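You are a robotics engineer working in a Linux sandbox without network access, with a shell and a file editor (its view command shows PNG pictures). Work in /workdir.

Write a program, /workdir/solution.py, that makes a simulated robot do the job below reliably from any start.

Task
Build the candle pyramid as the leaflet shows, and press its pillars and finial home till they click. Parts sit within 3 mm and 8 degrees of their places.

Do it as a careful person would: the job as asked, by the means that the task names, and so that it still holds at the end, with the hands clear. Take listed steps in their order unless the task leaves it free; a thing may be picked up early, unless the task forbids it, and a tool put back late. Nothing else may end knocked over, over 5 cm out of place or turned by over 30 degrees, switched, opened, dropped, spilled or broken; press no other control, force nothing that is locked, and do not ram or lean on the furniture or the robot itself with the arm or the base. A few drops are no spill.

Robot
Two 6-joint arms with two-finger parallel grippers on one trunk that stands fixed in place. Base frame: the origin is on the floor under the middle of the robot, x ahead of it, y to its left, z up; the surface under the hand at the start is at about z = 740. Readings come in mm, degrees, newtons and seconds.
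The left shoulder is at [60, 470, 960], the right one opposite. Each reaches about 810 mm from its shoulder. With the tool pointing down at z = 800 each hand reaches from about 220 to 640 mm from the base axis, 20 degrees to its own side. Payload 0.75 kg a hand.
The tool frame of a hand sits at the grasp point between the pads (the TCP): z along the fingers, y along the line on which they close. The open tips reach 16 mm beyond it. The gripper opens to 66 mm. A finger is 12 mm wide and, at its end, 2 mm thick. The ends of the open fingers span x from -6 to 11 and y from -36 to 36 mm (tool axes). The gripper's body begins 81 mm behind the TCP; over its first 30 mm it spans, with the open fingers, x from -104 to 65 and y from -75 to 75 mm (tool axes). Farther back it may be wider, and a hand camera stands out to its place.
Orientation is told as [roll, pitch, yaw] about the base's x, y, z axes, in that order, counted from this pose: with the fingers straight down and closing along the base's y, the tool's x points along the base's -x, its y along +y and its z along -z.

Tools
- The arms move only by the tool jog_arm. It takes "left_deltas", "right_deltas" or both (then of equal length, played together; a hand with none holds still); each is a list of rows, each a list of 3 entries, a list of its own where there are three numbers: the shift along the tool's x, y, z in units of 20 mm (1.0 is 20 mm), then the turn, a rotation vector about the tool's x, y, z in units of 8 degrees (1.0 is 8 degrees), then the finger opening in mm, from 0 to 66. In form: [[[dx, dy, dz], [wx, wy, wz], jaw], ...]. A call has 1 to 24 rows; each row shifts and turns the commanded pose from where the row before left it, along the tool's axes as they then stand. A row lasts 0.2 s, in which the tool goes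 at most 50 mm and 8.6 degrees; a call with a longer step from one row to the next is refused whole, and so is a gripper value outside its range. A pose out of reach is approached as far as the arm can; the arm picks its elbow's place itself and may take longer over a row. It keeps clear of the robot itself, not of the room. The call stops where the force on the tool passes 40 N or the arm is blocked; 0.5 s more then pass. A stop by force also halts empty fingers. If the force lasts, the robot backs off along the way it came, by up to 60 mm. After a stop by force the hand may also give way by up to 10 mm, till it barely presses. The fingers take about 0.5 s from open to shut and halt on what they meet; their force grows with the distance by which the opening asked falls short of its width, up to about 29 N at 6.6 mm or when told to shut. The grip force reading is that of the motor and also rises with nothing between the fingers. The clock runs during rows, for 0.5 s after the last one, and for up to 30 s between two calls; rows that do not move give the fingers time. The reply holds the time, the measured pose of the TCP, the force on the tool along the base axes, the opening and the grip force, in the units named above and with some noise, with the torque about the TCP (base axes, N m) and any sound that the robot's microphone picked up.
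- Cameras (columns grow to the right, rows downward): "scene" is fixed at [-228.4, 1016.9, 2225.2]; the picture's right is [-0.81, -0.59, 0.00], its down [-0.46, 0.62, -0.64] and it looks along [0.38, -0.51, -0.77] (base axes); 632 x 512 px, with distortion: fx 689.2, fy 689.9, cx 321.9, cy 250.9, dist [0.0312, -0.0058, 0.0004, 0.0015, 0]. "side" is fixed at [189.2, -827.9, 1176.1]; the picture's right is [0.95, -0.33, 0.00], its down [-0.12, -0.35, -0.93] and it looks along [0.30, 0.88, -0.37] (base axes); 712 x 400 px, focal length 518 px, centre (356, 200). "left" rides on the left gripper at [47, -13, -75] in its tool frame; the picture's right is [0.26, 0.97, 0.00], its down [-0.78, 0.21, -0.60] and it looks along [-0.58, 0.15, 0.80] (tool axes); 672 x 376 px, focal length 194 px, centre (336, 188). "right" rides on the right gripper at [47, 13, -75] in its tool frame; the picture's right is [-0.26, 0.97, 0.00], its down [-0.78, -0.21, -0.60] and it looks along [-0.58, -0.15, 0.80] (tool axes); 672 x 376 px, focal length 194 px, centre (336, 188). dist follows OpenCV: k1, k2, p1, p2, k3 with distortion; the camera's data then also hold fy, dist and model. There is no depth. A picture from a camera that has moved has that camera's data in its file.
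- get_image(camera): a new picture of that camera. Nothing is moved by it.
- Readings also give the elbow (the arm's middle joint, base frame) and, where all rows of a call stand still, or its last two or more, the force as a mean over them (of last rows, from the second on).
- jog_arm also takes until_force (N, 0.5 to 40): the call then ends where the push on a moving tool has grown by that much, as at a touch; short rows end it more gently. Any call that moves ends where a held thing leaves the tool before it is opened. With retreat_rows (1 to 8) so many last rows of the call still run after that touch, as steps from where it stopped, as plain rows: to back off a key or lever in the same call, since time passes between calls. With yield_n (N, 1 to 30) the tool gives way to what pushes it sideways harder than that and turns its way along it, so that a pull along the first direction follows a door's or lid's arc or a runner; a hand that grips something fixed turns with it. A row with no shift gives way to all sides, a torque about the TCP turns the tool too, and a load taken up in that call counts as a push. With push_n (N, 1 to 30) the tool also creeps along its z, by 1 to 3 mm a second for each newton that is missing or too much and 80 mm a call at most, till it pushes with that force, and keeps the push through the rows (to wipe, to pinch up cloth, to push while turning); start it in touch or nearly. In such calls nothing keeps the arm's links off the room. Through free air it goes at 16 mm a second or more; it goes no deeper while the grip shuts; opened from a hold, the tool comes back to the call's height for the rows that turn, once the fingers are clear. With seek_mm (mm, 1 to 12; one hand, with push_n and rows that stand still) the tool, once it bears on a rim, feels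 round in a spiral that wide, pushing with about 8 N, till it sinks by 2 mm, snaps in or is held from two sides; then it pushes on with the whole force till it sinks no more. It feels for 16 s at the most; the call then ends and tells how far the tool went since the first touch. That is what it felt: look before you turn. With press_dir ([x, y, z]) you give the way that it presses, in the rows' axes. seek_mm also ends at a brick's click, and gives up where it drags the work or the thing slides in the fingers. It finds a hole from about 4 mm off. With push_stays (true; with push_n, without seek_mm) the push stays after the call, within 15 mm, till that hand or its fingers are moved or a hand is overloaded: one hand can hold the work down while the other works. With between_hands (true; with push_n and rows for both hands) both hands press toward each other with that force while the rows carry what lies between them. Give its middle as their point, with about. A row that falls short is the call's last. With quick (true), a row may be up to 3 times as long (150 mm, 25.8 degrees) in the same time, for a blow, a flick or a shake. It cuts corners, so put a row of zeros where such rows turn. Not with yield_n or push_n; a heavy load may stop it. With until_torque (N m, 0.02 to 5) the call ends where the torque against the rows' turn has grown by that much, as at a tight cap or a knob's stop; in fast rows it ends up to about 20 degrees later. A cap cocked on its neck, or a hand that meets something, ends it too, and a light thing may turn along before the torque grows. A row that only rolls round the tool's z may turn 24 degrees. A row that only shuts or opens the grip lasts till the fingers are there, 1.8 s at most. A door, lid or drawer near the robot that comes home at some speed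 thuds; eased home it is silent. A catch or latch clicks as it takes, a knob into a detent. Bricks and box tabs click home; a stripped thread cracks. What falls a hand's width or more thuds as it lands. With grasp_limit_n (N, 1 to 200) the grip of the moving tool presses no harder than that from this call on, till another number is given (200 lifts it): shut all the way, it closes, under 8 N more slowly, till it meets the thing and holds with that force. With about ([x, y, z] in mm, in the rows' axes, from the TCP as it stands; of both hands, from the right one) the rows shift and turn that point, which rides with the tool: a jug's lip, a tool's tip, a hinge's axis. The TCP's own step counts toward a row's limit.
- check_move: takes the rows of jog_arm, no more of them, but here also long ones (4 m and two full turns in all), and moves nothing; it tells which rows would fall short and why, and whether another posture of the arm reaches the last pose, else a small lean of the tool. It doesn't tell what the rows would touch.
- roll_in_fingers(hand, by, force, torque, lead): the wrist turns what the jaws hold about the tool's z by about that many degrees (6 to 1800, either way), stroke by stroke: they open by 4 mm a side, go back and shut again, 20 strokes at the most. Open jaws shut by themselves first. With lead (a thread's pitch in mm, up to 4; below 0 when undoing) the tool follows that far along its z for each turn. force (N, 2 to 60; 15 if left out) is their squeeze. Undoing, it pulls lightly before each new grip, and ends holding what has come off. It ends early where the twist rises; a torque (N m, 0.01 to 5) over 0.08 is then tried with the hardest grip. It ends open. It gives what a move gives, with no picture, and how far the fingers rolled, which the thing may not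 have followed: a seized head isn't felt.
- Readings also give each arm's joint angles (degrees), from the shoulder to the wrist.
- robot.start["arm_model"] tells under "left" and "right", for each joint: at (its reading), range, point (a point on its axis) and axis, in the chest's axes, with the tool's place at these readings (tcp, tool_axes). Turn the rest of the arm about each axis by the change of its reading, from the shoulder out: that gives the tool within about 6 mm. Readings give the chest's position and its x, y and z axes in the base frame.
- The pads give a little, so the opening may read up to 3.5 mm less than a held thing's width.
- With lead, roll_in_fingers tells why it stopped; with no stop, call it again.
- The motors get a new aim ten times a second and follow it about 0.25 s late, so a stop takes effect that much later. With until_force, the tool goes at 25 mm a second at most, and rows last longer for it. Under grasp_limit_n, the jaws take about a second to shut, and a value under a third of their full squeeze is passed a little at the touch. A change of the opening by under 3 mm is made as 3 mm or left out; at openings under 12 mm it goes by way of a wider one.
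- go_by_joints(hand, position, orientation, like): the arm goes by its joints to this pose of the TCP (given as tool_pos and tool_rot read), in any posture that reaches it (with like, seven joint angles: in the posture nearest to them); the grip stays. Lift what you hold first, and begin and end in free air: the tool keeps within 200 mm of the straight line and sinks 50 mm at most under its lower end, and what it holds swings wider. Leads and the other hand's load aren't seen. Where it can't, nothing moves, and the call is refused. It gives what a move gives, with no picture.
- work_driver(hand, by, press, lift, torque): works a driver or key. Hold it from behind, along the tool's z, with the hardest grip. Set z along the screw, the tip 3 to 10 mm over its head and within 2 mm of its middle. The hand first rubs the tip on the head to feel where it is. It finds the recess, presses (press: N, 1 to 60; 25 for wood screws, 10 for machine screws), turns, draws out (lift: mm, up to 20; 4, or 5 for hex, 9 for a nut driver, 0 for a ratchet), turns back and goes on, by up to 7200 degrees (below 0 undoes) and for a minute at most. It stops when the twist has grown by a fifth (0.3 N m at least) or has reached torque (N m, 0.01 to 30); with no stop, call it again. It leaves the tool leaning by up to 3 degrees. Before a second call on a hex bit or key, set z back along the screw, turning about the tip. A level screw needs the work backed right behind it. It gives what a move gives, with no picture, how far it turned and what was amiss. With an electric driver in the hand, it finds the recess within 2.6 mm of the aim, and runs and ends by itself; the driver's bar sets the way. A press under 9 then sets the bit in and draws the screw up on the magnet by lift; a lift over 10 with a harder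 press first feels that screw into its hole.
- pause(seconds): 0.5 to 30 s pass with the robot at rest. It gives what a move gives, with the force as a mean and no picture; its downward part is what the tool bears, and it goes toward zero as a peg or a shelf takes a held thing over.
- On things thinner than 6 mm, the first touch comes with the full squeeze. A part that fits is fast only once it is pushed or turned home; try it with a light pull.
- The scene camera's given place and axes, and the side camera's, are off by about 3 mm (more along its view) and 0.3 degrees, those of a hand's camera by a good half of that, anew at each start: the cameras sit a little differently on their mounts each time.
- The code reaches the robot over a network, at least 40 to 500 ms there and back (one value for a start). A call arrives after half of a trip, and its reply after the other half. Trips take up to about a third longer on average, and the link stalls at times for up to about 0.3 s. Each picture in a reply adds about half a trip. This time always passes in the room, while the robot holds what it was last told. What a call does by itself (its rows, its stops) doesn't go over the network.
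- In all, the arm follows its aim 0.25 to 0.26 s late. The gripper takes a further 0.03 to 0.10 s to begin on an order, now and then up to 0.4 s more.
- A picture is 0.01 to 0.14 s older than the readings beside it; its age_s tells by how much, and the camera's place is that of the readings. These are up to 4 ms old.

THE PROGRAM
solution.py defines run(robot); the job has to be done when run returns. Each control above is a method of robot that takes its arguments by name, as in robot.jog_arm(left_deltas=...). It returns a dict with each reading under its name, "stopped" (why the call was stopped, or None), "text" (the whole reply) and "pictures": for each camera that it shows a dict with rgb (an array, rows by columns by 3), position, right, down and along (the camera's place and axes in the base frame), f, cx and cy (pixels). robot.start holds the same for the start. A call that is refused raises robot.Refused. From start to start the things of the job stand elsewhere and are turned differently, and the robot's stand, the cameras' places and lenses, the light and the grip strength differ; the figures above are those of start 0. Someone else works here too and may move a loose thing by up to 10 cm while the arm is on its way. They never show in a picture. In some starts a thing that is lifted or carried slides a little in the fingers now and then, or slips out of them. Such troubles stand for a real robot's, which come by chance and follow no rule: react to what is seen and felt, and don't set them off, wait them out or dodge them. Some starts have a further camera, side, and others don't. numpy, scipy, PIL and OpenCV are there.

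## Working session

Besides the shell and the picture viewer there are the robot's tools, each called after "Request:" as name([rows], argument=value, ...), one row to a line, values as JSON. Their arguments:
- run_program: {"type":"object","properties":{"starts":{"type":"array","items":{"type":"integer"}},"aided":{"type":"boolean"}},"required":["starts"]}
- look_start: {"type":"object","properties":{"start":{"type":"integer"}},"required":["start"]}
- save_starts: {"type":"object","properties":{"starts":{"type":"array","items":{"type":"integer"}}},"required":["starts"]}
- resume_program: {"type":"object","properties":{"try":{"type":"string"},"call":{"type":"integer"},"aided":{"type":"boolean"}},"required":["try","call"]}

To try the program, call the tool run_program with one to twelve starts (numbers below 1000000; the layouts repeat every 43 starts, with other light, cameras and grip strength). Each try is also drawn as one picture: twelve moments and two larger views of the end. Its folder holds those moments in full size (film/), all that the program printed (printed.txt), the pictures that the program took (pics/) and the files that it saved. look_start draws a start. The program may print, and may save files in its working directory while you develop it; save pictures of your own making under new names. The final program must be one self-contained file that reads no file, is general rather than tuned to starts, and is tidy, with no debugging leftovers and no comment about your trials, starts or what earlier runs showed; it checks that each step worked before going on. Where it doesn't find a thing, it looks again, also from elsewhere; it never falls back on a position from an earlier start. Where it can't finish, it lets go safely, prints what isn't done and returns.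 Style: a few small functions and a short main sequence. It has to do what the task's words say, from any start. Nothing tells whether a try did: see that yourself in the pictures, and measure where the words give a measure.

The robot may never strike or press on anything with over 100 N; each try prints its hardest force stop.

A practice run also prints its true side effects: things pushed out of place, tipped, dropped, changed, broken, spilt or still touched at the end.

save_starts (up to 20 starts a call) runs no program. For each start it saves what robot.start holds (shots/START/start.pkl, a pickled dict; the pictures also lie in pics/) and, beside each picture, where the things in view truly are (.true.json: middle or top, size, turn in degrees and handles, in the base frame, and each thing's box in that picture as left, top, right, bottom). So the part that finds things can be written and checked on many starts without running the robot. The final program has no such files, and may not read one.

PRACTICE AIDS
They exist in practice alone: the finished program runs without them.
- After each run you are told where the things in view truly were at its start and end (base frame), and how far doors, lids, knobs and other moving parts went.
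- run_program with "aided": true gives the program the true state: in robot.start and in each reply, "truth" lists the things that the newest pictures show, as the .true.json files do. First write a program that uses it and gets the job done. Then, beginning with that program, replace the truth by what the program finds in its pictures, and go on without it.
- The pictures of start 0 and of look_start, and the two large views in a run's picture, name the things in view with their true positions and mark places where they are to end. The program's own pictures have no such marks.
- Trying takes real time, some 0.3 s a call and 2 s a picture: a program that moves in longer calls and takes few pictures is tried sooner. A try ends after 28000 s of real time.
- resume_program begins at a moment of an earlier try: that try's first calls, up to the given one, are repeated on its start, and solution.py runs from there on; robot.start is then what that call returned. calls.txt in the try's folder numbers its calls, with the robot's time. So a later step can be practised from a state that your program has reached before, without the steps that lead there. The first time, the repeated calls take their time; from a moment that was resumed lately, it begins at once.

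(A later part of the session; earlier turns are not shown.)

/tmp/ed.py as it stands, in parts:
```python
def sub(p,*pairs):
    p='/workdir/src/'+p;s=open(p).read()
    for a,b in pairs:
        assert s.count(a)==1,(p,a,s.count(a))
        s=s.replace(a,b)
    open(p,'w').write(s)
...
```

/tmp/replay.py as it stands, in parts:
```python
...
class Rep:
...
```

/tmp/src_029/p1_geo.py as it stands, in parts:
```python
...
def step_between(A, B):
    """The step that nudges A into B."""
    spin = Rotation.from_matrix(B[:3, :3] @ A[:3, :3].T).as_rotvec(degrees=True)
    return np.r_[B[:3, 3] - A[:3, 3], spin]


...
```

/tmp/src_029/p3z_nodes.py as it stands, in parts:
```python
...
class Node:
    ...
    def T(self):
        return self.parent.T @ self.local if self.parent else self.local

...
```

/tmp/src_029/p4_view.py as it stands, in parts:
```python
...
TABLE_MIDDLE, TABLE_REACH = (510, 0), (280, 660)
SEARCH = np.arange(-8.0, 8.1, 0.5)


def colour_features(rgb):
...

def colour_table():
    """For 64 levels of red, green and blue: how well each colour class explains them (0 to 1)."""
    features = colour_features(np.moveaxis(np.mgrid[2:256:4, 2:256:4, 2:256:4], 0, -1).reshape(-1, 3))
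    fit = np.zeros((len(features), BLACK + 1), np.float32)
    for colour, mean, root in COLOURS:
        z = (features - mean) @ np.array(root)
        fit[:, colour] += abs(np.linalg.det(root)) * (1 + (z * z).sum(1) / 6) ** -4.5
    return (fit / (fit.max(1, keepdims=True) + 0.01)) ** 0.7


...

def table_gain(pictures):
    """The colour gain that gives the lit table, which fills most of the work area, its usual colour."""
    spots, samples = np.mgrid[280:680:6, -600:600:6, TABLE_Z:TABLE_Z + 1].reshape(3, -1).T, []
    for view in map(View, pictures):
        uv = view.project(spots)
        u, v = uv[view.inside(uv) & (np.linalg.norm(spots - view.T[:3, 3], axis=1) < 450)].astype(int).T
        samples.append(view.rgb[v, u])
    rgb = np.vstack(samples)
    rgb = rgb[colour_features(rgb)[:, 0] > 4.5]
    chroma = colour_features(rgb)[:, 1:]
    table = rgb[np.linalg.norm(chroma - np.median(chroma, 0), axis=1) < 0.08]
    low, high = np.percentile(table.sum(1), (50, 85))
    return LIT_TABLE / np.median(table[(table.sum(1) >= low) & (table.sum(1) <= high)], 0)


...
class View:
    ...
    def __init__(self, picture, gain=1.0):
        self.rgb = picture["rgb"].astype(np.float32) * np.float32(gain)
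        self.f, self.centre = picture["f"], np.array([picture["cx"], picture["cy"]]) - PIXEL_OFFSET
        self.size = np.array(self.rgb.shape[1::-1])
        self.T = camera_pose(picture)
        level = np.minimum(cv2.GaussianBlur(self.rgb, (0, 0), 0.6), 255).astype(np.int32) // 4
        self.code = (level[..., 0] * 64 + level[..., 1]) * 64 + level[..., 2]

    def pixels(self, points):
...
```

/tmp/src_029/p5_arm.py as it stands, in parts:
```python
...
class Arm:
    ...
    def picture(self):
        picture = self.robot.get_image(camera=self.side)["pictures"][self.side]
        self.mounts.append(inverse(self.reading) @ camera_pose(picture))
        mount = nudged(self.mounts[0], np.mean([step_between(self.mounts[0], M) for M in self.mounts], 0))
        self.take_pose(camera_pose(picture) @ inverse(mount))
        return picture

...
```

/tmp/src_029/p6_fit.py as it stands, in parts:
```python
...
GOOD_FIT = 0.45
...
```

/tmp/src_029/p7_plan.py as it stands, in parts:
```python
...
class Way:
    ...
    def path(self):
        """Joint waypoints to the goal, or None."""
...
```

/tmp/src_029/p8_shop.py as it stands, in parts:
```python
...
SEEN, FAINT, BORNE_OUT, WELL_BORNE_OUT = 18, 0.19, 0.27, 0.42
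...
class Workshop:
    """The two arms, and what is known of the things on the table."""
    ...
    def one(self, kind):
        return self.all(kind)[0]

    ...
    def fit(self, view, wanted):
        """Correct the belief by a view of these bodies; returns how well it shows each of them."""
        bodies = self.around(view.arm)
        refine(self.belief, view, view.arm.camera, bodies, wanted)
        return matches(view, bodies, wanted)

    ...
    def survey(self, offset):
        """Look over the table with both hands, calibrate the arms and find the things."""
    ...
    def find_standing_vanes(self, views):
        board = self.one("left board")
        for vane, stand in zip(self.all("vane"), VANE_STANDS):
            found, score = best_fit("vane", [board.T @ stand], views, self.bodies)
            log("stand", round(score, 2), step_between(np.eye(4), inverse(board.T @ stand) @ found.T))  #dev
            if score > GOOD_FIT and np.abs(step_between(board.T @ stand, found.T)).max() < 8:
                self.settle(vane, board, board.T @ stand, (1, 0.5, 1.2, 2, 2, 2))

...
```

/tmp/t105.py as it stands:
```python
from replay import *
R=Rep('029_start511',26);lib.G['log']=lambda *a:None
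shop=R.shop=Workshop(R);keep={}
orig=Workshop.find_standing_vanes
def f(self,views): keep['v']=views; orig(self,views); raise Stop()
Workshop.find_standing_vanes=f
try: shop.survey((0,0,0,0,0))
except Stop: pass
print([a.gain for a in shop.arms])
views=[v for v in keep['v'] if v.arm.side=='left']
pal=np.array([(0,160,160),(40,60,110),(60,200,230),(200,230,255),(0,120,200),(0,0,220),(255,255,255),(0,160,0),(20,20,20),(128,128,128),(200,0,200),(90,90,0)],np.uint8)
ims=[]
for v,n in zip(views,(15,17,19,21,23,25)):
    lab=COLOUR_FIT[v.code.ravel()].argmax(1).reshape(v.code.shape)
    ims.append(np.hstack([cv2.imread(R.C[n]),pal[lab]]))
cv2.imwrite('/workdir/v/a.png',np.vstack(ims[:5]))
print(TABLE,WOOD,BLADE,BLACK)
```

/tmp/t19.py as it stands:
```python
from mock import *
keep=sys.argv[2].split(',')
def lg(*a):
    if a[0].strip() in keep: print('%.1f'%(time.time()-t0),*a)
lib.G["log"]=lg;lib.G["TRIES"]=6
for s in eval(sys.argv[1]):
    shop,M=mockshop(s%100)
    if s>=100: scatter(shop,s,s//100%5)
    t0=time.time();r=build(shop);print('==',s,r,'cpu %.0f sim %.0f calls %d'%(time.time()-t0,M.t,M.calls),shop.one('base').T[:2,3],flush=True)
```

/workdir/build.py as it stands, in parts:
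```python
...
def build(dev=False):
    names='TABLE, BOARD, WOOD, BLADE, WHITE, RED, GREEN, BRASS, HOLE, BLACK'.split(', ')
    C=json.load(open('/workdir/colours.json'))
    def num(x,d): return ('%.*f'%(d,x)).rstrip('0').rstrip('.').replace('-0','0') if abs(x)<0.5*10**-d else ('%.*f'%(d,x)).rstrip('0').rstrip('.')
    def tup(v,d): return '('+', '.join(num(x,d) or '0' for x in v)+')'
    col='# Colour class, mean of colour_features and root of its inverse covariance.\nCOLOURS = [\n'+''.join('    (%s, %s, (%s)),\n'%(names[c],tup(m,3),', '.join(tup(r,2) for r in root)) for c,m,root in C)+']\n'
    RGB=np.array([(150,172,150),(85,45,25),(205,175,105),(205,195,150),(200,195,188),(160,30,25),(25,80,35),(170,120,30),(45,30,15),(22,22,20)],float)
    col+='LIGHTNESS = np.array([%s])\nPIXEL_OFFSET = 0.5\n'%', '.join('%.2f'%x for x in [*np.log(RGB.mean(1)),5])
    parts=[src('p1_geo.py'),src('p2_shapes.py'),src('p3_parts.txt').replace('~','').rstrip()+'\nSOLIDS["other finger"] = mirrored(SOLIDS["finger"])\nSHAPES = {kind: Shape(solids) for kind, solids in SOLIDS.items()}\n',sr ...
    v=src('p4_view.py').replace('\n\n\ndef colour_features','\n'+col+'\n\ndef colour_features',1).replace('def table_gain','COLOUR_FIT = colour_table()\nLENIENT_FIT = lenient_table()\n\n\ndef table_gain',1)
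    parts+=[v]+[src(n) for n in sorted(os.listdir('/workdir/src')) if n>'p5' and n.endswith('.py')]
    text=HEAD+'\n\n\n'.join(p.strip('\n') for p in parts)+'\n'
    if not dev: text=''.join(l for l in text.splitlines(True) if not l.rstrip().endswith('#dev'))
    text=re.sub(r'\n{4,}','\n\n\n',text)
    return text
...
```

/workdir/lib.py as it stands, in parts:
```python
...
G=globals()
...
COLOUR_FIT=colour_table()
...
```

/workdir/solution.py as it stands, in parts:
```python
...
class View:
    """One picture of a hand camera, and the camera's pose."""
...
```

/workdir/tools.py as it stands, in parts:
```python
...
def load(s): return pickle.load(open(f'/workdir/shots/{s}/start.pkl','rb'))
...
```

```bash
cd /workdir; export OMP_NUM_THREADS=1 OPENBLAS_NUM_THREADS=1; grep -n "colour_table\|lenient_table" src/*.py; sed -n 24,33p src/p4_view.py; cat > /tmp/e4.py <<'E'
import sys;sys.path.insert(0,'/tmp')
from ed import sub
sub('p4_view.py',
('''def colour_table():
    """For 64 levels of red, green and blue: how well each colour class explains them (0 to 1)."""
''','''def colour_code(rgb):
    """The row of a colour in the colour tables."""
    level = np.minimum(rgb, 255).astype(np.int32) // 4
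    return (level[..., 0] * 64 + level[..., 1]) * 64 + level[..., 2]


def colour_tables():
    """For 64 levels of red, green and blue: how usual the colour is, and how well each class explains it (0 to 1)."""
'''),
('''    return (fit / (fit.max(1, keepdims=True) + 0.01)) ** 0.7
''','''    return fit.max(1), (fit / (fit.max(1, keepdims=True) + 0.01)) ** 0.7
'''),
('''SEARCH = np.arange(-8.0, 8.1, 0.5)
''','''SEARCH = np.arange(-8.0, 8.1, 0.5)
BURNT, LIFTS = 253, np.mgrid[0:0.2:7j, 0:0.1:4j, 0:1].reshape(3, -1).T
'''),
('''        level = np.minimum(cv2.GaussianBlur(self.rgb, (0, 0), 0.6), 255).astype(np.int32) // 4
        self.code = (level[..., 0] * 64 + level[..., 1]) * 64 + level[..., 2]
''','''        self.code = pixel_codes(cv2.GaussianBlur(self.rgb, (0, 0), 0.6), picture["rgb"] >= BURNT)
'''),
('''def table_gain(pictures):''','''def pixel_codes(rgb, burnt):
    """The colour code of each pixel; overexposed channels are raised to what gives the most usual colour."""
    code, spots = colour_code(rgb), burnt.any(-1)
    options = colour_code(rgb[spots][:, None] * (1 + LIFTS * burnt[spots][:, None]))
    code[spots] = np.take_along_axis(options, USUAL[options].argmax(1)[:, None], 1)[:, 0]
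    return code


def table_gain(pictures):'''),
('COLOUR_FIT = colour_table()','USUAL, COLOUR_FIT = colour_tables()'))
sub('p8_shop.py',('if score > GOOD_FIT and np.abs(step_between(board.T @ stand','if score > BORNE_OUT and np.abs(step_between(board.T @ stand'))
E
cat /tmp/ed.py; python3 /tmp/e4.py; cat lib.py | head -20; diff -r src /tmp/src_029 | head -70
```

```text
src/p4_view.py:14:def colour_table():
src/p4_view.py:24:def lenient_table():
def lenient_table():
    """The colour table for the two sides of an edge: wood may shine, and holes and the room may have any colour."""
    fit = np.c_[COLOUR_FIT, np.full(len(COLOUR_FIT), 0.55, np.float32)]
    fit[:, HOLE] = np.maximum(fit[:, HOLE], 0.5)
    for colour, like, share in ((BLADE, WHITE, 0.6), (WOOD, BLADE, 0.7), (ROOM, TABLE, 1)):
        fit[:, colour] = np.maximum(fit[:, colour], share * fit[:, like])
    return fit


def table_gain(pictures):
def sub(p,*pairs):
    p='/workdir/src/'+p;s=open(p).read()
    for a,b in pairs:
        assert s.count(a)==1,(p,a,s.count(a))
        s=s.replace(a,b)
    open(p,'w').write(s)
def between(p,a,b,new):
    p='/workdir/src/'+p;s=open(p).read();i=s.index(a);j=s.index(b,i) if b else len(s)
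    open(p,'w').write(s[:i]+new+s[j:])
import re,copy,collections,contextlib,math,numpy as np,cv2,json,os,itertools,functools,glob
from scipy.spatial.transform import Rotation
from scipy.spatial import cKDTree
cv2.setNumThreads(1)
G=globals()
def src(n): return open(os.environ.get('SRC','/workdir/src')+'/'+n).read()
def _ex(n): exec(compile(src(n).replace('~','') if n.endswith('txt') else src(n),'/workdir/src/'+n,'exec'),G)
for n in ('p1_geo.py','p2_shapes.py','p3_parts.txt'): _ex(n)
SOLIDS['other finger']=mirrored(SOLIDS['finger'])
SHAPES={k:Shape(v) for k,v in SOLIDS.items()}
PIXEL_OFFSET=0.5
RGB=np.array([(150,172,150),(85,45,25),(205,175,105),(205,195,150),(200,195,188),(160,30,25),(25,80,35),(170,120,30),(45,30,15),(22,22,20)],float)
LIGHTNESS=np.r_[np.log(RGB.mean(1)),5.0]
COLOURS=json.load(open('/workdir/colours.json'))
for n in sorted(os.listdir(os.environ.get('SRC','/workdir/src'))):
    if n>'p3z' and n.endswith('.py'): _ex(n)
COLOUR_FIT=colour_table()
if "lenient_table" in G: LENIENT_FIT=lenient_table()
DEV=dict(R=None,quiet=False)
def log(*a):Traceback (most recent call last):
  File "/tmp/e4.py", line 3, in <module>
    sub('p4_view.py',
    ~~~^^^^^^^^^^^^^^
    ('''def colour_table():
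    ^^^^^^^^^^^^^^^^^^^^^^^
    ...<29 lines>...
    def table_gain(pictures):'''),
    ^^^^^^^^^^^^^^^^^^^^^^^^^^^^^^
    ('COLOUR_FIT = colour_table()','USUAL, COLOUR_FIT = colour_tables()'))
    ^^^^^^^^^^^^^^^^^^^^^^^^^^^^^^^^^^^^^^^^^^^^^^^^^^^^^^^^^^^^^^^^^^^^^^
  File "/tmp/ed.py", line 4, in sub
    assert s.count(a)==1,(p,a,s.count(a))
           ^^^^^^^^^^^^^
AssertionError: ('/workdir/src/p4_view.py', 'COLOUR_FIT = colour_table()', 0)
```

```bash
cd /workdir; export OMP_NUM_THREADS=1 OPENBLAS_NUM_THREADS=1; grep -n "colour_table" *.py /tmp/t19.py; sed -i "s/^('COLOUR_FIT = colour_table()','USUAL, COLOUR_FIT = colour_tables()'))/)/" /tmp/e4.py; python3 /tmp/e4.py; sed -i 's/COLOUR_FIT = colour_table()/USUAL, COLOUR_FIT = colour_tables()/' build.py; sed -i 's/^COLOUR_FIT=colour_table()/USUAL,COLOUR_FIT=colour_tables() if "colour_tables" in G else (None,colour_table())/' lib.py; grep -n "colour_table" *.py; cd /tmp; (python3 replay.py 029_start511 26 stand,found,board | cut -c1-120 > /tmp/o511.txt &) ; python3 t105.py; sleep 8; cat /tmp/o511.txt
```

```text
build.py:33:    v=src('p4_view.py').replace('\n\n\ndef colour_features','\n'+col+'\n\ndef colour_features',1).replace('def table_gain','COLOUR_FIT = colour_table()\nLENIENT_FIT = lenient_table()\n\n\ndef table_gain',1)
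lib.py:17:COLOUR_FIT=colour_table()
solution.py:413:def colour_table():
solution.py:432:COLOUR_FIT = colour_table()
traincol.py:23:import lib;lib.COLOURS=out;T=colour_table();l=np.minimum(rgb,255).astype(int)//4;code=(l[:,0]*64+l[:,1])*64+l[:,2]
build.py:33:    v=src('p4_view.py').replace('\n\n\ndef colour_features','\n'+col+'\n\ndef colour_features',1).replace('def table_gain','USUAL, COLOUR_FIT = colour_tables()\nLENIENT_FIT = lenient_table()\n\n\ndef table_gain',1)
lib.py:17:USUAL,COLOUR_FIT=colour_tables() if "colour_tables" in G else (None,colour_table())
solution.py:413:def colour_table():
solution.py:432:COLOUR_FIT = colour_table()
traincol.py:23:import lib;lib.COLOURS=out;T=colour_table();l=np.minimum(rgb,255).astype(int)//4;code=(l[:,0]*64+l[:,1])*64+l[:,2]
[array([0.88, 0.89, 0.87]), array([0.77, 0.83, 0.83])]
0 2 3 9
25 right board [0.72, 0.65, 0.72, 0.62, 0.61, 0.59]
25 left board [0.68, 0.64, 0.67, 0.67, 0.72, 0.64]
25 found base [563. -41. 756.] [-0. -0.  1.]
25 stand 0.71 [ 0.46  0.2  -0.93 -0.54  1.41 -0.04]
25 stand 0.73 [-0.01  0.17 -0.94 -1.13  1.77  0.11]
25 stand 0.73 [-0.21  0.31 -0.95 -1.18  1.59  0.11]
25 stand 0.74 [-0.09  0.59 -1.11 -0.41  1.09 -0.02]
25 stand 0.74 [-0.11  0.61 -1.03 -0.83  1.05 -0.05]
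25 stand 0.77 [-0.28  1.   -0.94  0.25  1.4  -0.38]
25 found turntable [ 405. -250.  768.] [0.   0.01 1.  ]
25 found hub [378. 145. 763.] [-0.02 -0.    1.  ]
25 found fir [ 369. -375.  776.] [0.   0.01 1.  ]
25 found toadstool [ 364. -572.  750.] [0.98 0.02 0.2 ]
25 found snowman [ 452. -346.  774.] [0. 0. 1.]
25 found finial [474. 231. 757.] [1.   0.03 0.03]
  !! off 26 [-320.7  -267.51  102.84    0.33   21.3   -64.64]
stop (27, 'get_image', 'get_image')
```

View /workdir/v/a.png

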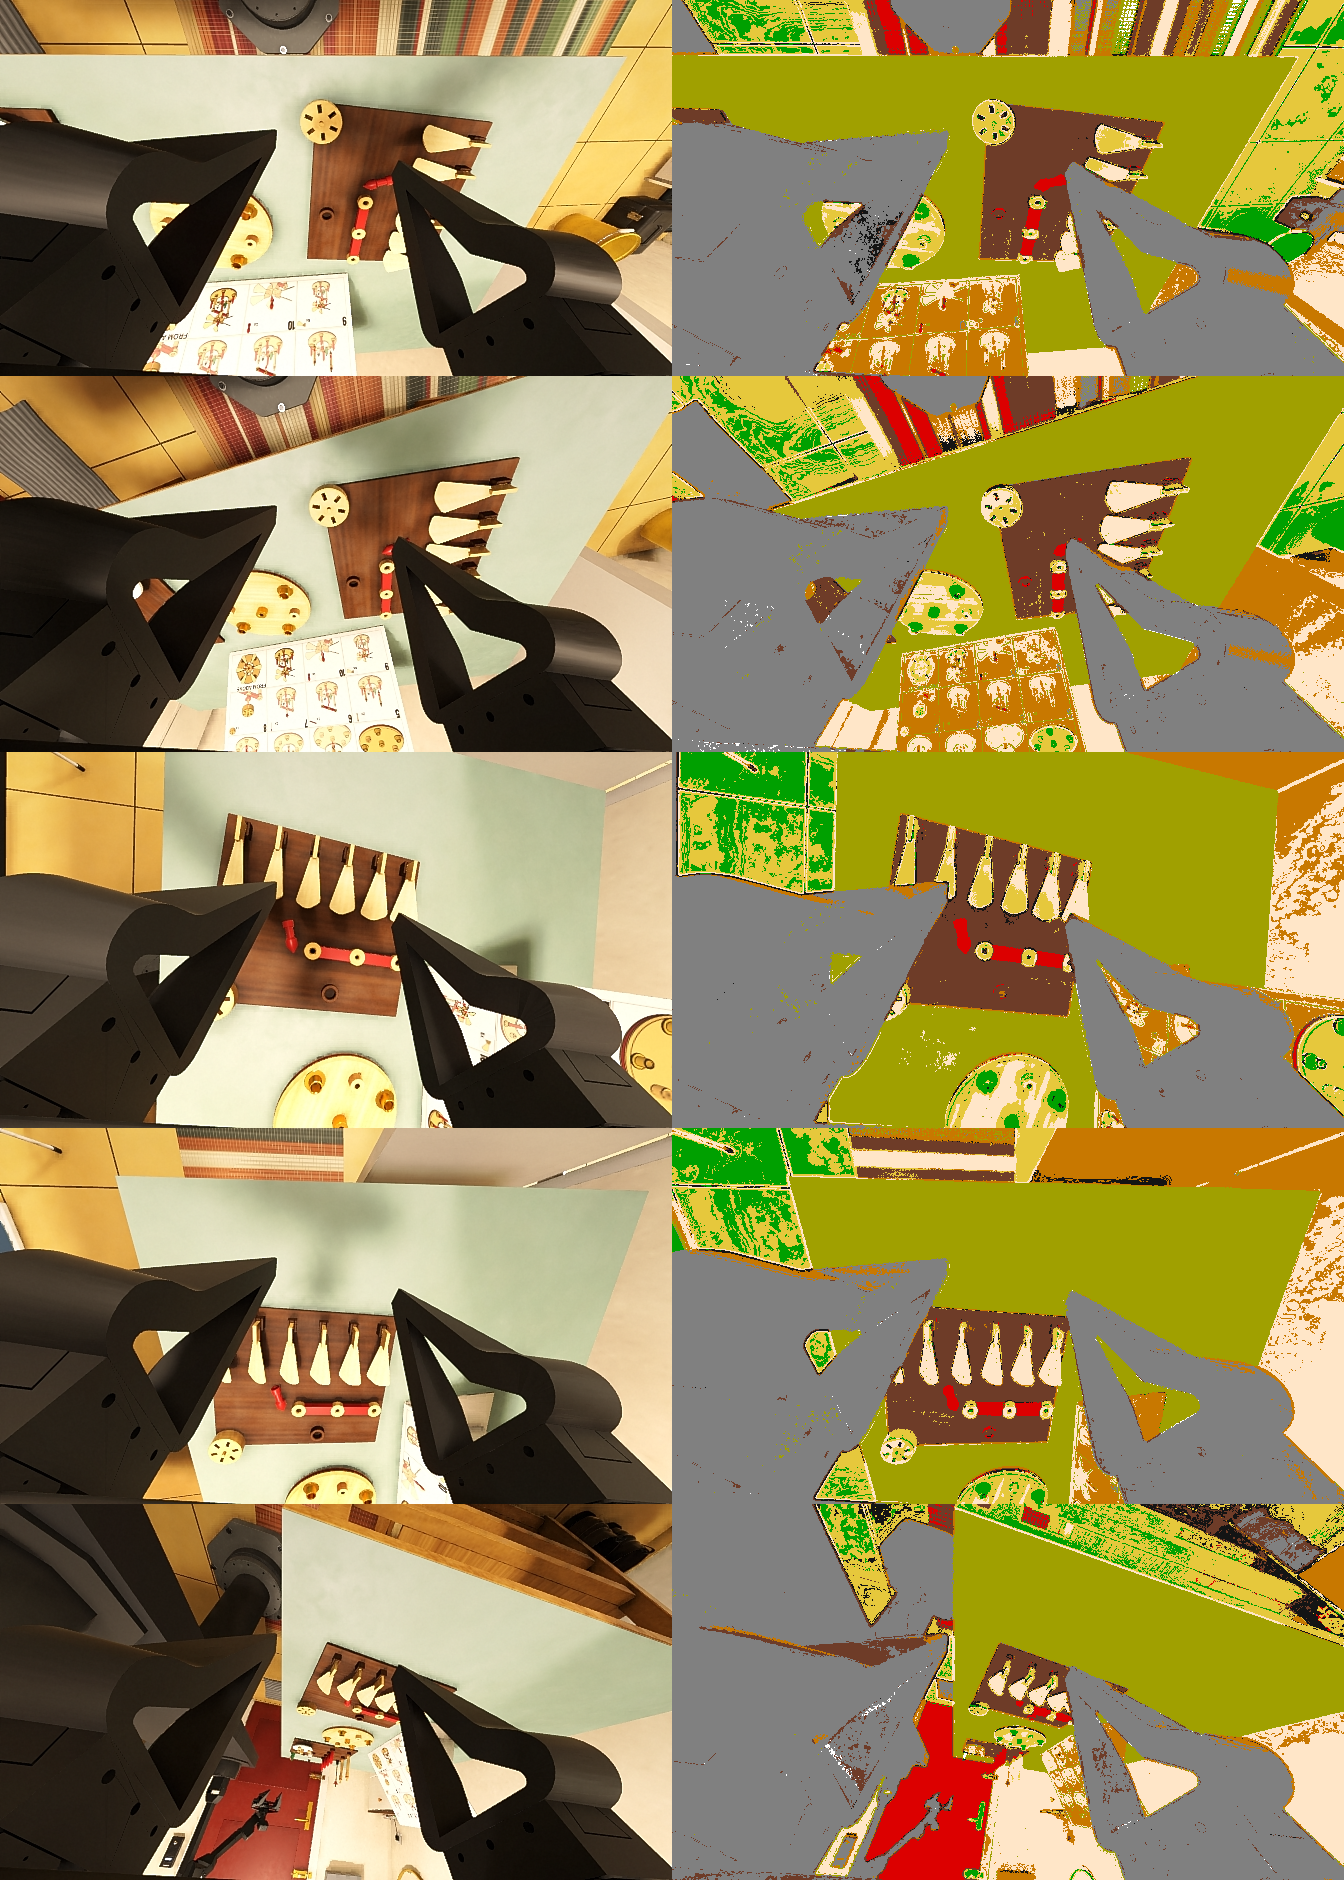

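```bash
cd /workdir; export OMP_NUM_THREADS=1 OPENBLAS_NUM_THREADS=1; sed -i "s/\.replace('def table_gain','USUAL, COLOUR_FIT = colour_tables()\\\\nLENIENT_FIT = lenient_table()\\\\n\\\\n\\\\ndef table_gain',1)/.replace('def pixel_codes','USUAL, COLOUR_FIT = colour_tables()\\\\nLENIENT_FIT = lenient_table()\\\\n\\\\n\\\\ndef pixel_codes',1)/" build.py; grep -n pixel_codes build.py | cut -c1-250; cat > /tmp/t106.py <<'E'
from replay import *
for run in sys.argv[1:]:
    R=Rep(run,26);new=[]
    lib.G['log']=lambda *a:new.append(a)
    shop=R.shop=Workshop(R)
    try: shop.survey((0,0,0,0,0))
    except Exception as e: print('EXC',repr(e))
    print(run,[float(a[1]) for a in new if a[0]=='stand'],'missing',[b.kind for b in shop.missing],'leaf',shop.one('leaflet').T[:3,3].round(),' '.join(a[1][:4]+str(a[2].astype(int)).replace('  ',' ') for a in new if a[0]=='found' and a[2] is not None),flush=True)
E
cd /tmp; L="028_start499 027_start489 029_start513 027_start488 029_start507 029_start510 029_start508"; (SRC=/tmp/src_029 python3 t106.py $L > o_old.txt &); python3 t106.py $L > o_new.txt; sleep 3; paste -d'\n' o_old.txt o_new.txt
```

```text
33:    v=src('p4_view.py').replace('\n\n\ndef colour_features','\n'+col+'\n\ndef colour_features',1).replace('def pixel_codes','USUAL, COLOUR_FIT = colour_tables()\nLENIENT_FIT = lenient_table()\n\n\ndef pixel_codes',1)
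028_start499 [0.0, 0.75, 0.78, 0.76, 0.76, 0.76] missing [] leaf [656.  16. 747.] base[520 17 757] turn[ 331 -156 768] hub[334 241 764] vane[329 393 756] fir[ 437 -248 776] toad[ 388 -405 771] snow[ 366 -359 774] fini[435 208 757]
028_start499 [0.0, 0.75, 0.78, 0.77, 0.76, 0.76] missing [] leaf [656.  16. 747.] base[520 17 756] turn[ 331 -156 768] hub[334 241 764] vane[329 393 756] fir[ 437 -248 776] toad[ 388 -405 771] snow[ 365 -359 774] fini[435 208 757]
027_start489 [0.78, 0.79, 0.77, 0.73, 0.77, 0.76] missing [] leaf [708.   5. 746.] base[548 52 755] turn[ 373 -156 768] hub[388 331 763] fir[ 385 -351 776] toad[ 443 -289 771] snow[ 494 -357 773] fini[526 191 747]
027_start489 [0.78, 0.79, 0.77, 0.73, 0.77, 0.76] missing [] leaf [708.   5. 745.] base[548 52 755] turn[ 373 -156 768] hub[388 331 763] fir[ 385 -351 776] toad[ 443 -288 771] snow[ 494 -357 773] fini[526 191 747]
029_start513 [0.75, 0.75, 0.74, 0.77, 0.0, 0.0] missing [] leaf [657.  -8. 746.] base[512 -19 756] turn[ 319 -162 768] hub[603 199 763] vane[293 232 751] vane[619 435 750] fir[ 614 -234 768] toad[ 445 -397 771] snow[ 396 -353 774] fini[439 128 748]
029_start513 [0.75, 0.75, 0.74, 0.78, 0.0, 0.0] missing [] leaf [657.  -8. 746.] base[512 -19 756] turn[ 319 -162 768] hub[603 199 763] vane[293 232 751] vane[619 435 750] fir[ 614 -234 768] toad[ 445 -397 771] snow[ 396 -353 774] fini[439 128 748]
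027_start488 [0.0, 0.76, 0.77, 0.8, 0.79, 0.8] missing [] leaf [713. -64. 745.] base[577 27 756] turn[ 398 -245 768] hub[427 224 763] vane[373 356 750] fir[ 398 -471 768] toad[ 496 -442 771] snow[ 454 -354 773] fini[524 167 757]
027_start488 [0.0, 0.76, 0.77, 0.8, 0.79, 0.8] missing [] leaf [713. -64. 745.] base[577 27 756] turn[ 398 -245 768] hub[427 224 763] vane[373 356 750] fir[ 398 -471 768] toad[ 496 -442 771] snow[ 453 -354 773] fini[524 167 757]
029_start507 [0.74, 0.73, 0.74, 0.75, 0.75, 0.78] missing [] leaf [709.  32. 746.] base[553 -56 757] turn[ 396 -284 768] hub[428 223 763] fir[ 384 -453 776] toad[ 575 -556 750] snow[ 587 -391 774] fini[517 105 748]
029_start507 [0.74, 0.73, 0.74, 0.74, 0.75, 0.79] missing [] leaf [708.  32. 746.] base[553 -57 756] turn[ 396 -284 768] hub[428 223 763] fir[ 384 -453 776] toad[ 575 -556 750] snow[ 587 -391 774] fini[517 105 748]
029_start510 [0.77, 0.79, 0.78, 0.79, 0.79, 0.0] missing [] leaf [715.  38. 746.] base[584  8 755] turn[ 358 -184 760] hub[382 203 763] vane[660 420 752] fir[ 365 -360 768] toad[ 464 -426 762] snow[ 600 -422 765] fini[494 151 748]
029_start510 [0.77, 0.79, 0.78, 0.79, 0.79, 0.0] missing [] leaf [715.  38. 746.] base[584  8 755] turn[ 358 -184 760] hub[382 203 763] vane[660 420 752] fir[ 365 -360 768] toad[ 464 -426 763] snow[ 600 -422 766] fini[494 151 748]
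029_start508 [0.0, 0.0, 0.0, 0.79, 0.8, 0.0] missing [] leaf [654. 100. 746.] base[501 98 756] turn[ 335 -121 768] hub[371 279 763] vane[345 440 751] vane[304 355 752] vane[619 542 748] vane[384 530 759] fir[ 325 -283 776] toad[ 440 -289 771] snow[ 407 -214 774] fini[436 312 757]
029_start508 [0.0, 0.0, 0.0, 0.79, 0.8, 0.0] missing [] leaf [654. 100. 746.] base[501 98 756] turn[ 335 -121 768] hub[371 279 763] vane[345 440 751] vane[304 355 752] vane[619 542 748] vane[384 530 759] fir[ 325 -283 776] toad[ 440 -289 771] snow[ 406 -214 774] fini[436 312 757]
```

```bash
cd /workdir; export OMP_NUM_THREADS=1 OPENBLAS_NUM_THREADS=1; python3 build.py solution.py; python3 /tmp/chk.py solution.py; cp solution.py /tmp/solution_030.py; rm -rf /tmp/src_030; cp -r src /tmp/src_030; diff /tmp/solution_029.py solution.py; python3 - <<'E'
import sys,json,cv2,time,pickle,glob,numpy as np
sys.path.insert(0,'/workdir')
import solution as S
for f in ('runs/029_start511/pics/024_left.png','runs/029_start508/pics/003_right.png'):
    j=json.load(open(f[:-4]+'.json'));j['rgb']=cv2.imread(f)[...,::-1].copy()
    t=time.time();v=S.View(j,np.array([.77,.83,.83]));print(v.code.shape,v.code.dtype,v.code.max(),round(time.time()-t,3))
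j['rgb']=np.minimum(j['rgb'],200);print(S.View(j).code.shape)
p=pickle.load(open(glob.glob('shots/*/start.pkl')[0],'rb'))['pictures']['left']['rgb'];print(p.dtype,p.shape)
E
```

```text
unused globals ['run']
unused methods []
unread attrs {'__dict__'}
2660 lines 130964 bytes; long lines []
longest functions [(23, 'survey'), (24, 'look_across'), (25, 'cast'), (26, 'guesses'), (26, 'hand_over'), (26, 'put_in'), (31, 'refine'), (37, 'thread')]
374a375
> BURNT, LIFTS = 253, np.mgrid[0:0.2:7j, 0:0.1:4j, 0:1].reshape(3, -1).T
413,414c414,421
< def colour_table():
<     """For 64 levels of red, green and blue: how well each colour class explains them (0 to 1)."""
---
> def colour_code(rgb):
>     """The row of a colour in the colour tables."""
>     level = np.minimum(rgb, 255).astype(np.int32) // 4
>     return (level[..., 0] * 64 + level[..., 1]) * 64 + level[..., 2]
> 
> 
> def colour_tables():
>     """For 64 levels of red, green and blue: how usual the colour is, and how well each class explains it (0 to 1)."""
420c427
<     return (fit / (fit.max(1, keepdims=True) + 0.01)) ** 0.7
---
>     return fit.max(1), (fit / (fit.max(1, keepdims=True) + 0.01)) ** 0.7
432c439
< COLOUR_FIT = colour_table()
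---
> USUAL, COLOUR_FIT = colour_tables()
435a443,450
> def pixel_codes(rgb, burnt):
>     """The colour code of each pixel; overexposed channels are raised to what gives the most usual colour."""
>     code, spots = colour_code(rgb), burnt.any(-1)
>     options = colour_code(rgb[spots][:, None] * (1 + LIFTS * burnt[spots][:, None]))
>     code[spots] = np.take_along_axis(options, USUAL[options].argmax(1)[:, None], 1)[:, 0]
>     return code
> 
> 
464,465c479
<         level = np.minimum(cv2.GaussianBlur(self.rgb, (0, 0), 0.6), 255).astype(np.int32) // 4
<         self.code = (level[..., 0] * 64 + level[..., 1]) * 64 + level[..., 2]
---
>         self.code = pixel_codes(cv2.GaussianBlur(self.rgb, (0, 0), 0.6), picture["rgb"] >= BURNT)
1855c1869
<             if score > GOOD_FIT and np.abs(step_between(board.T @ stand, found.T)).max() < 8:
---
>             if score > BORNE_OUT and np.abs(step_between(board.T @ stand, found.T)).max() < 8:
(376, 672) int32 241136 0.042
(376, 672) int32 187374 0.018
(376, 672)
uint8 (376, 672, 3)
```

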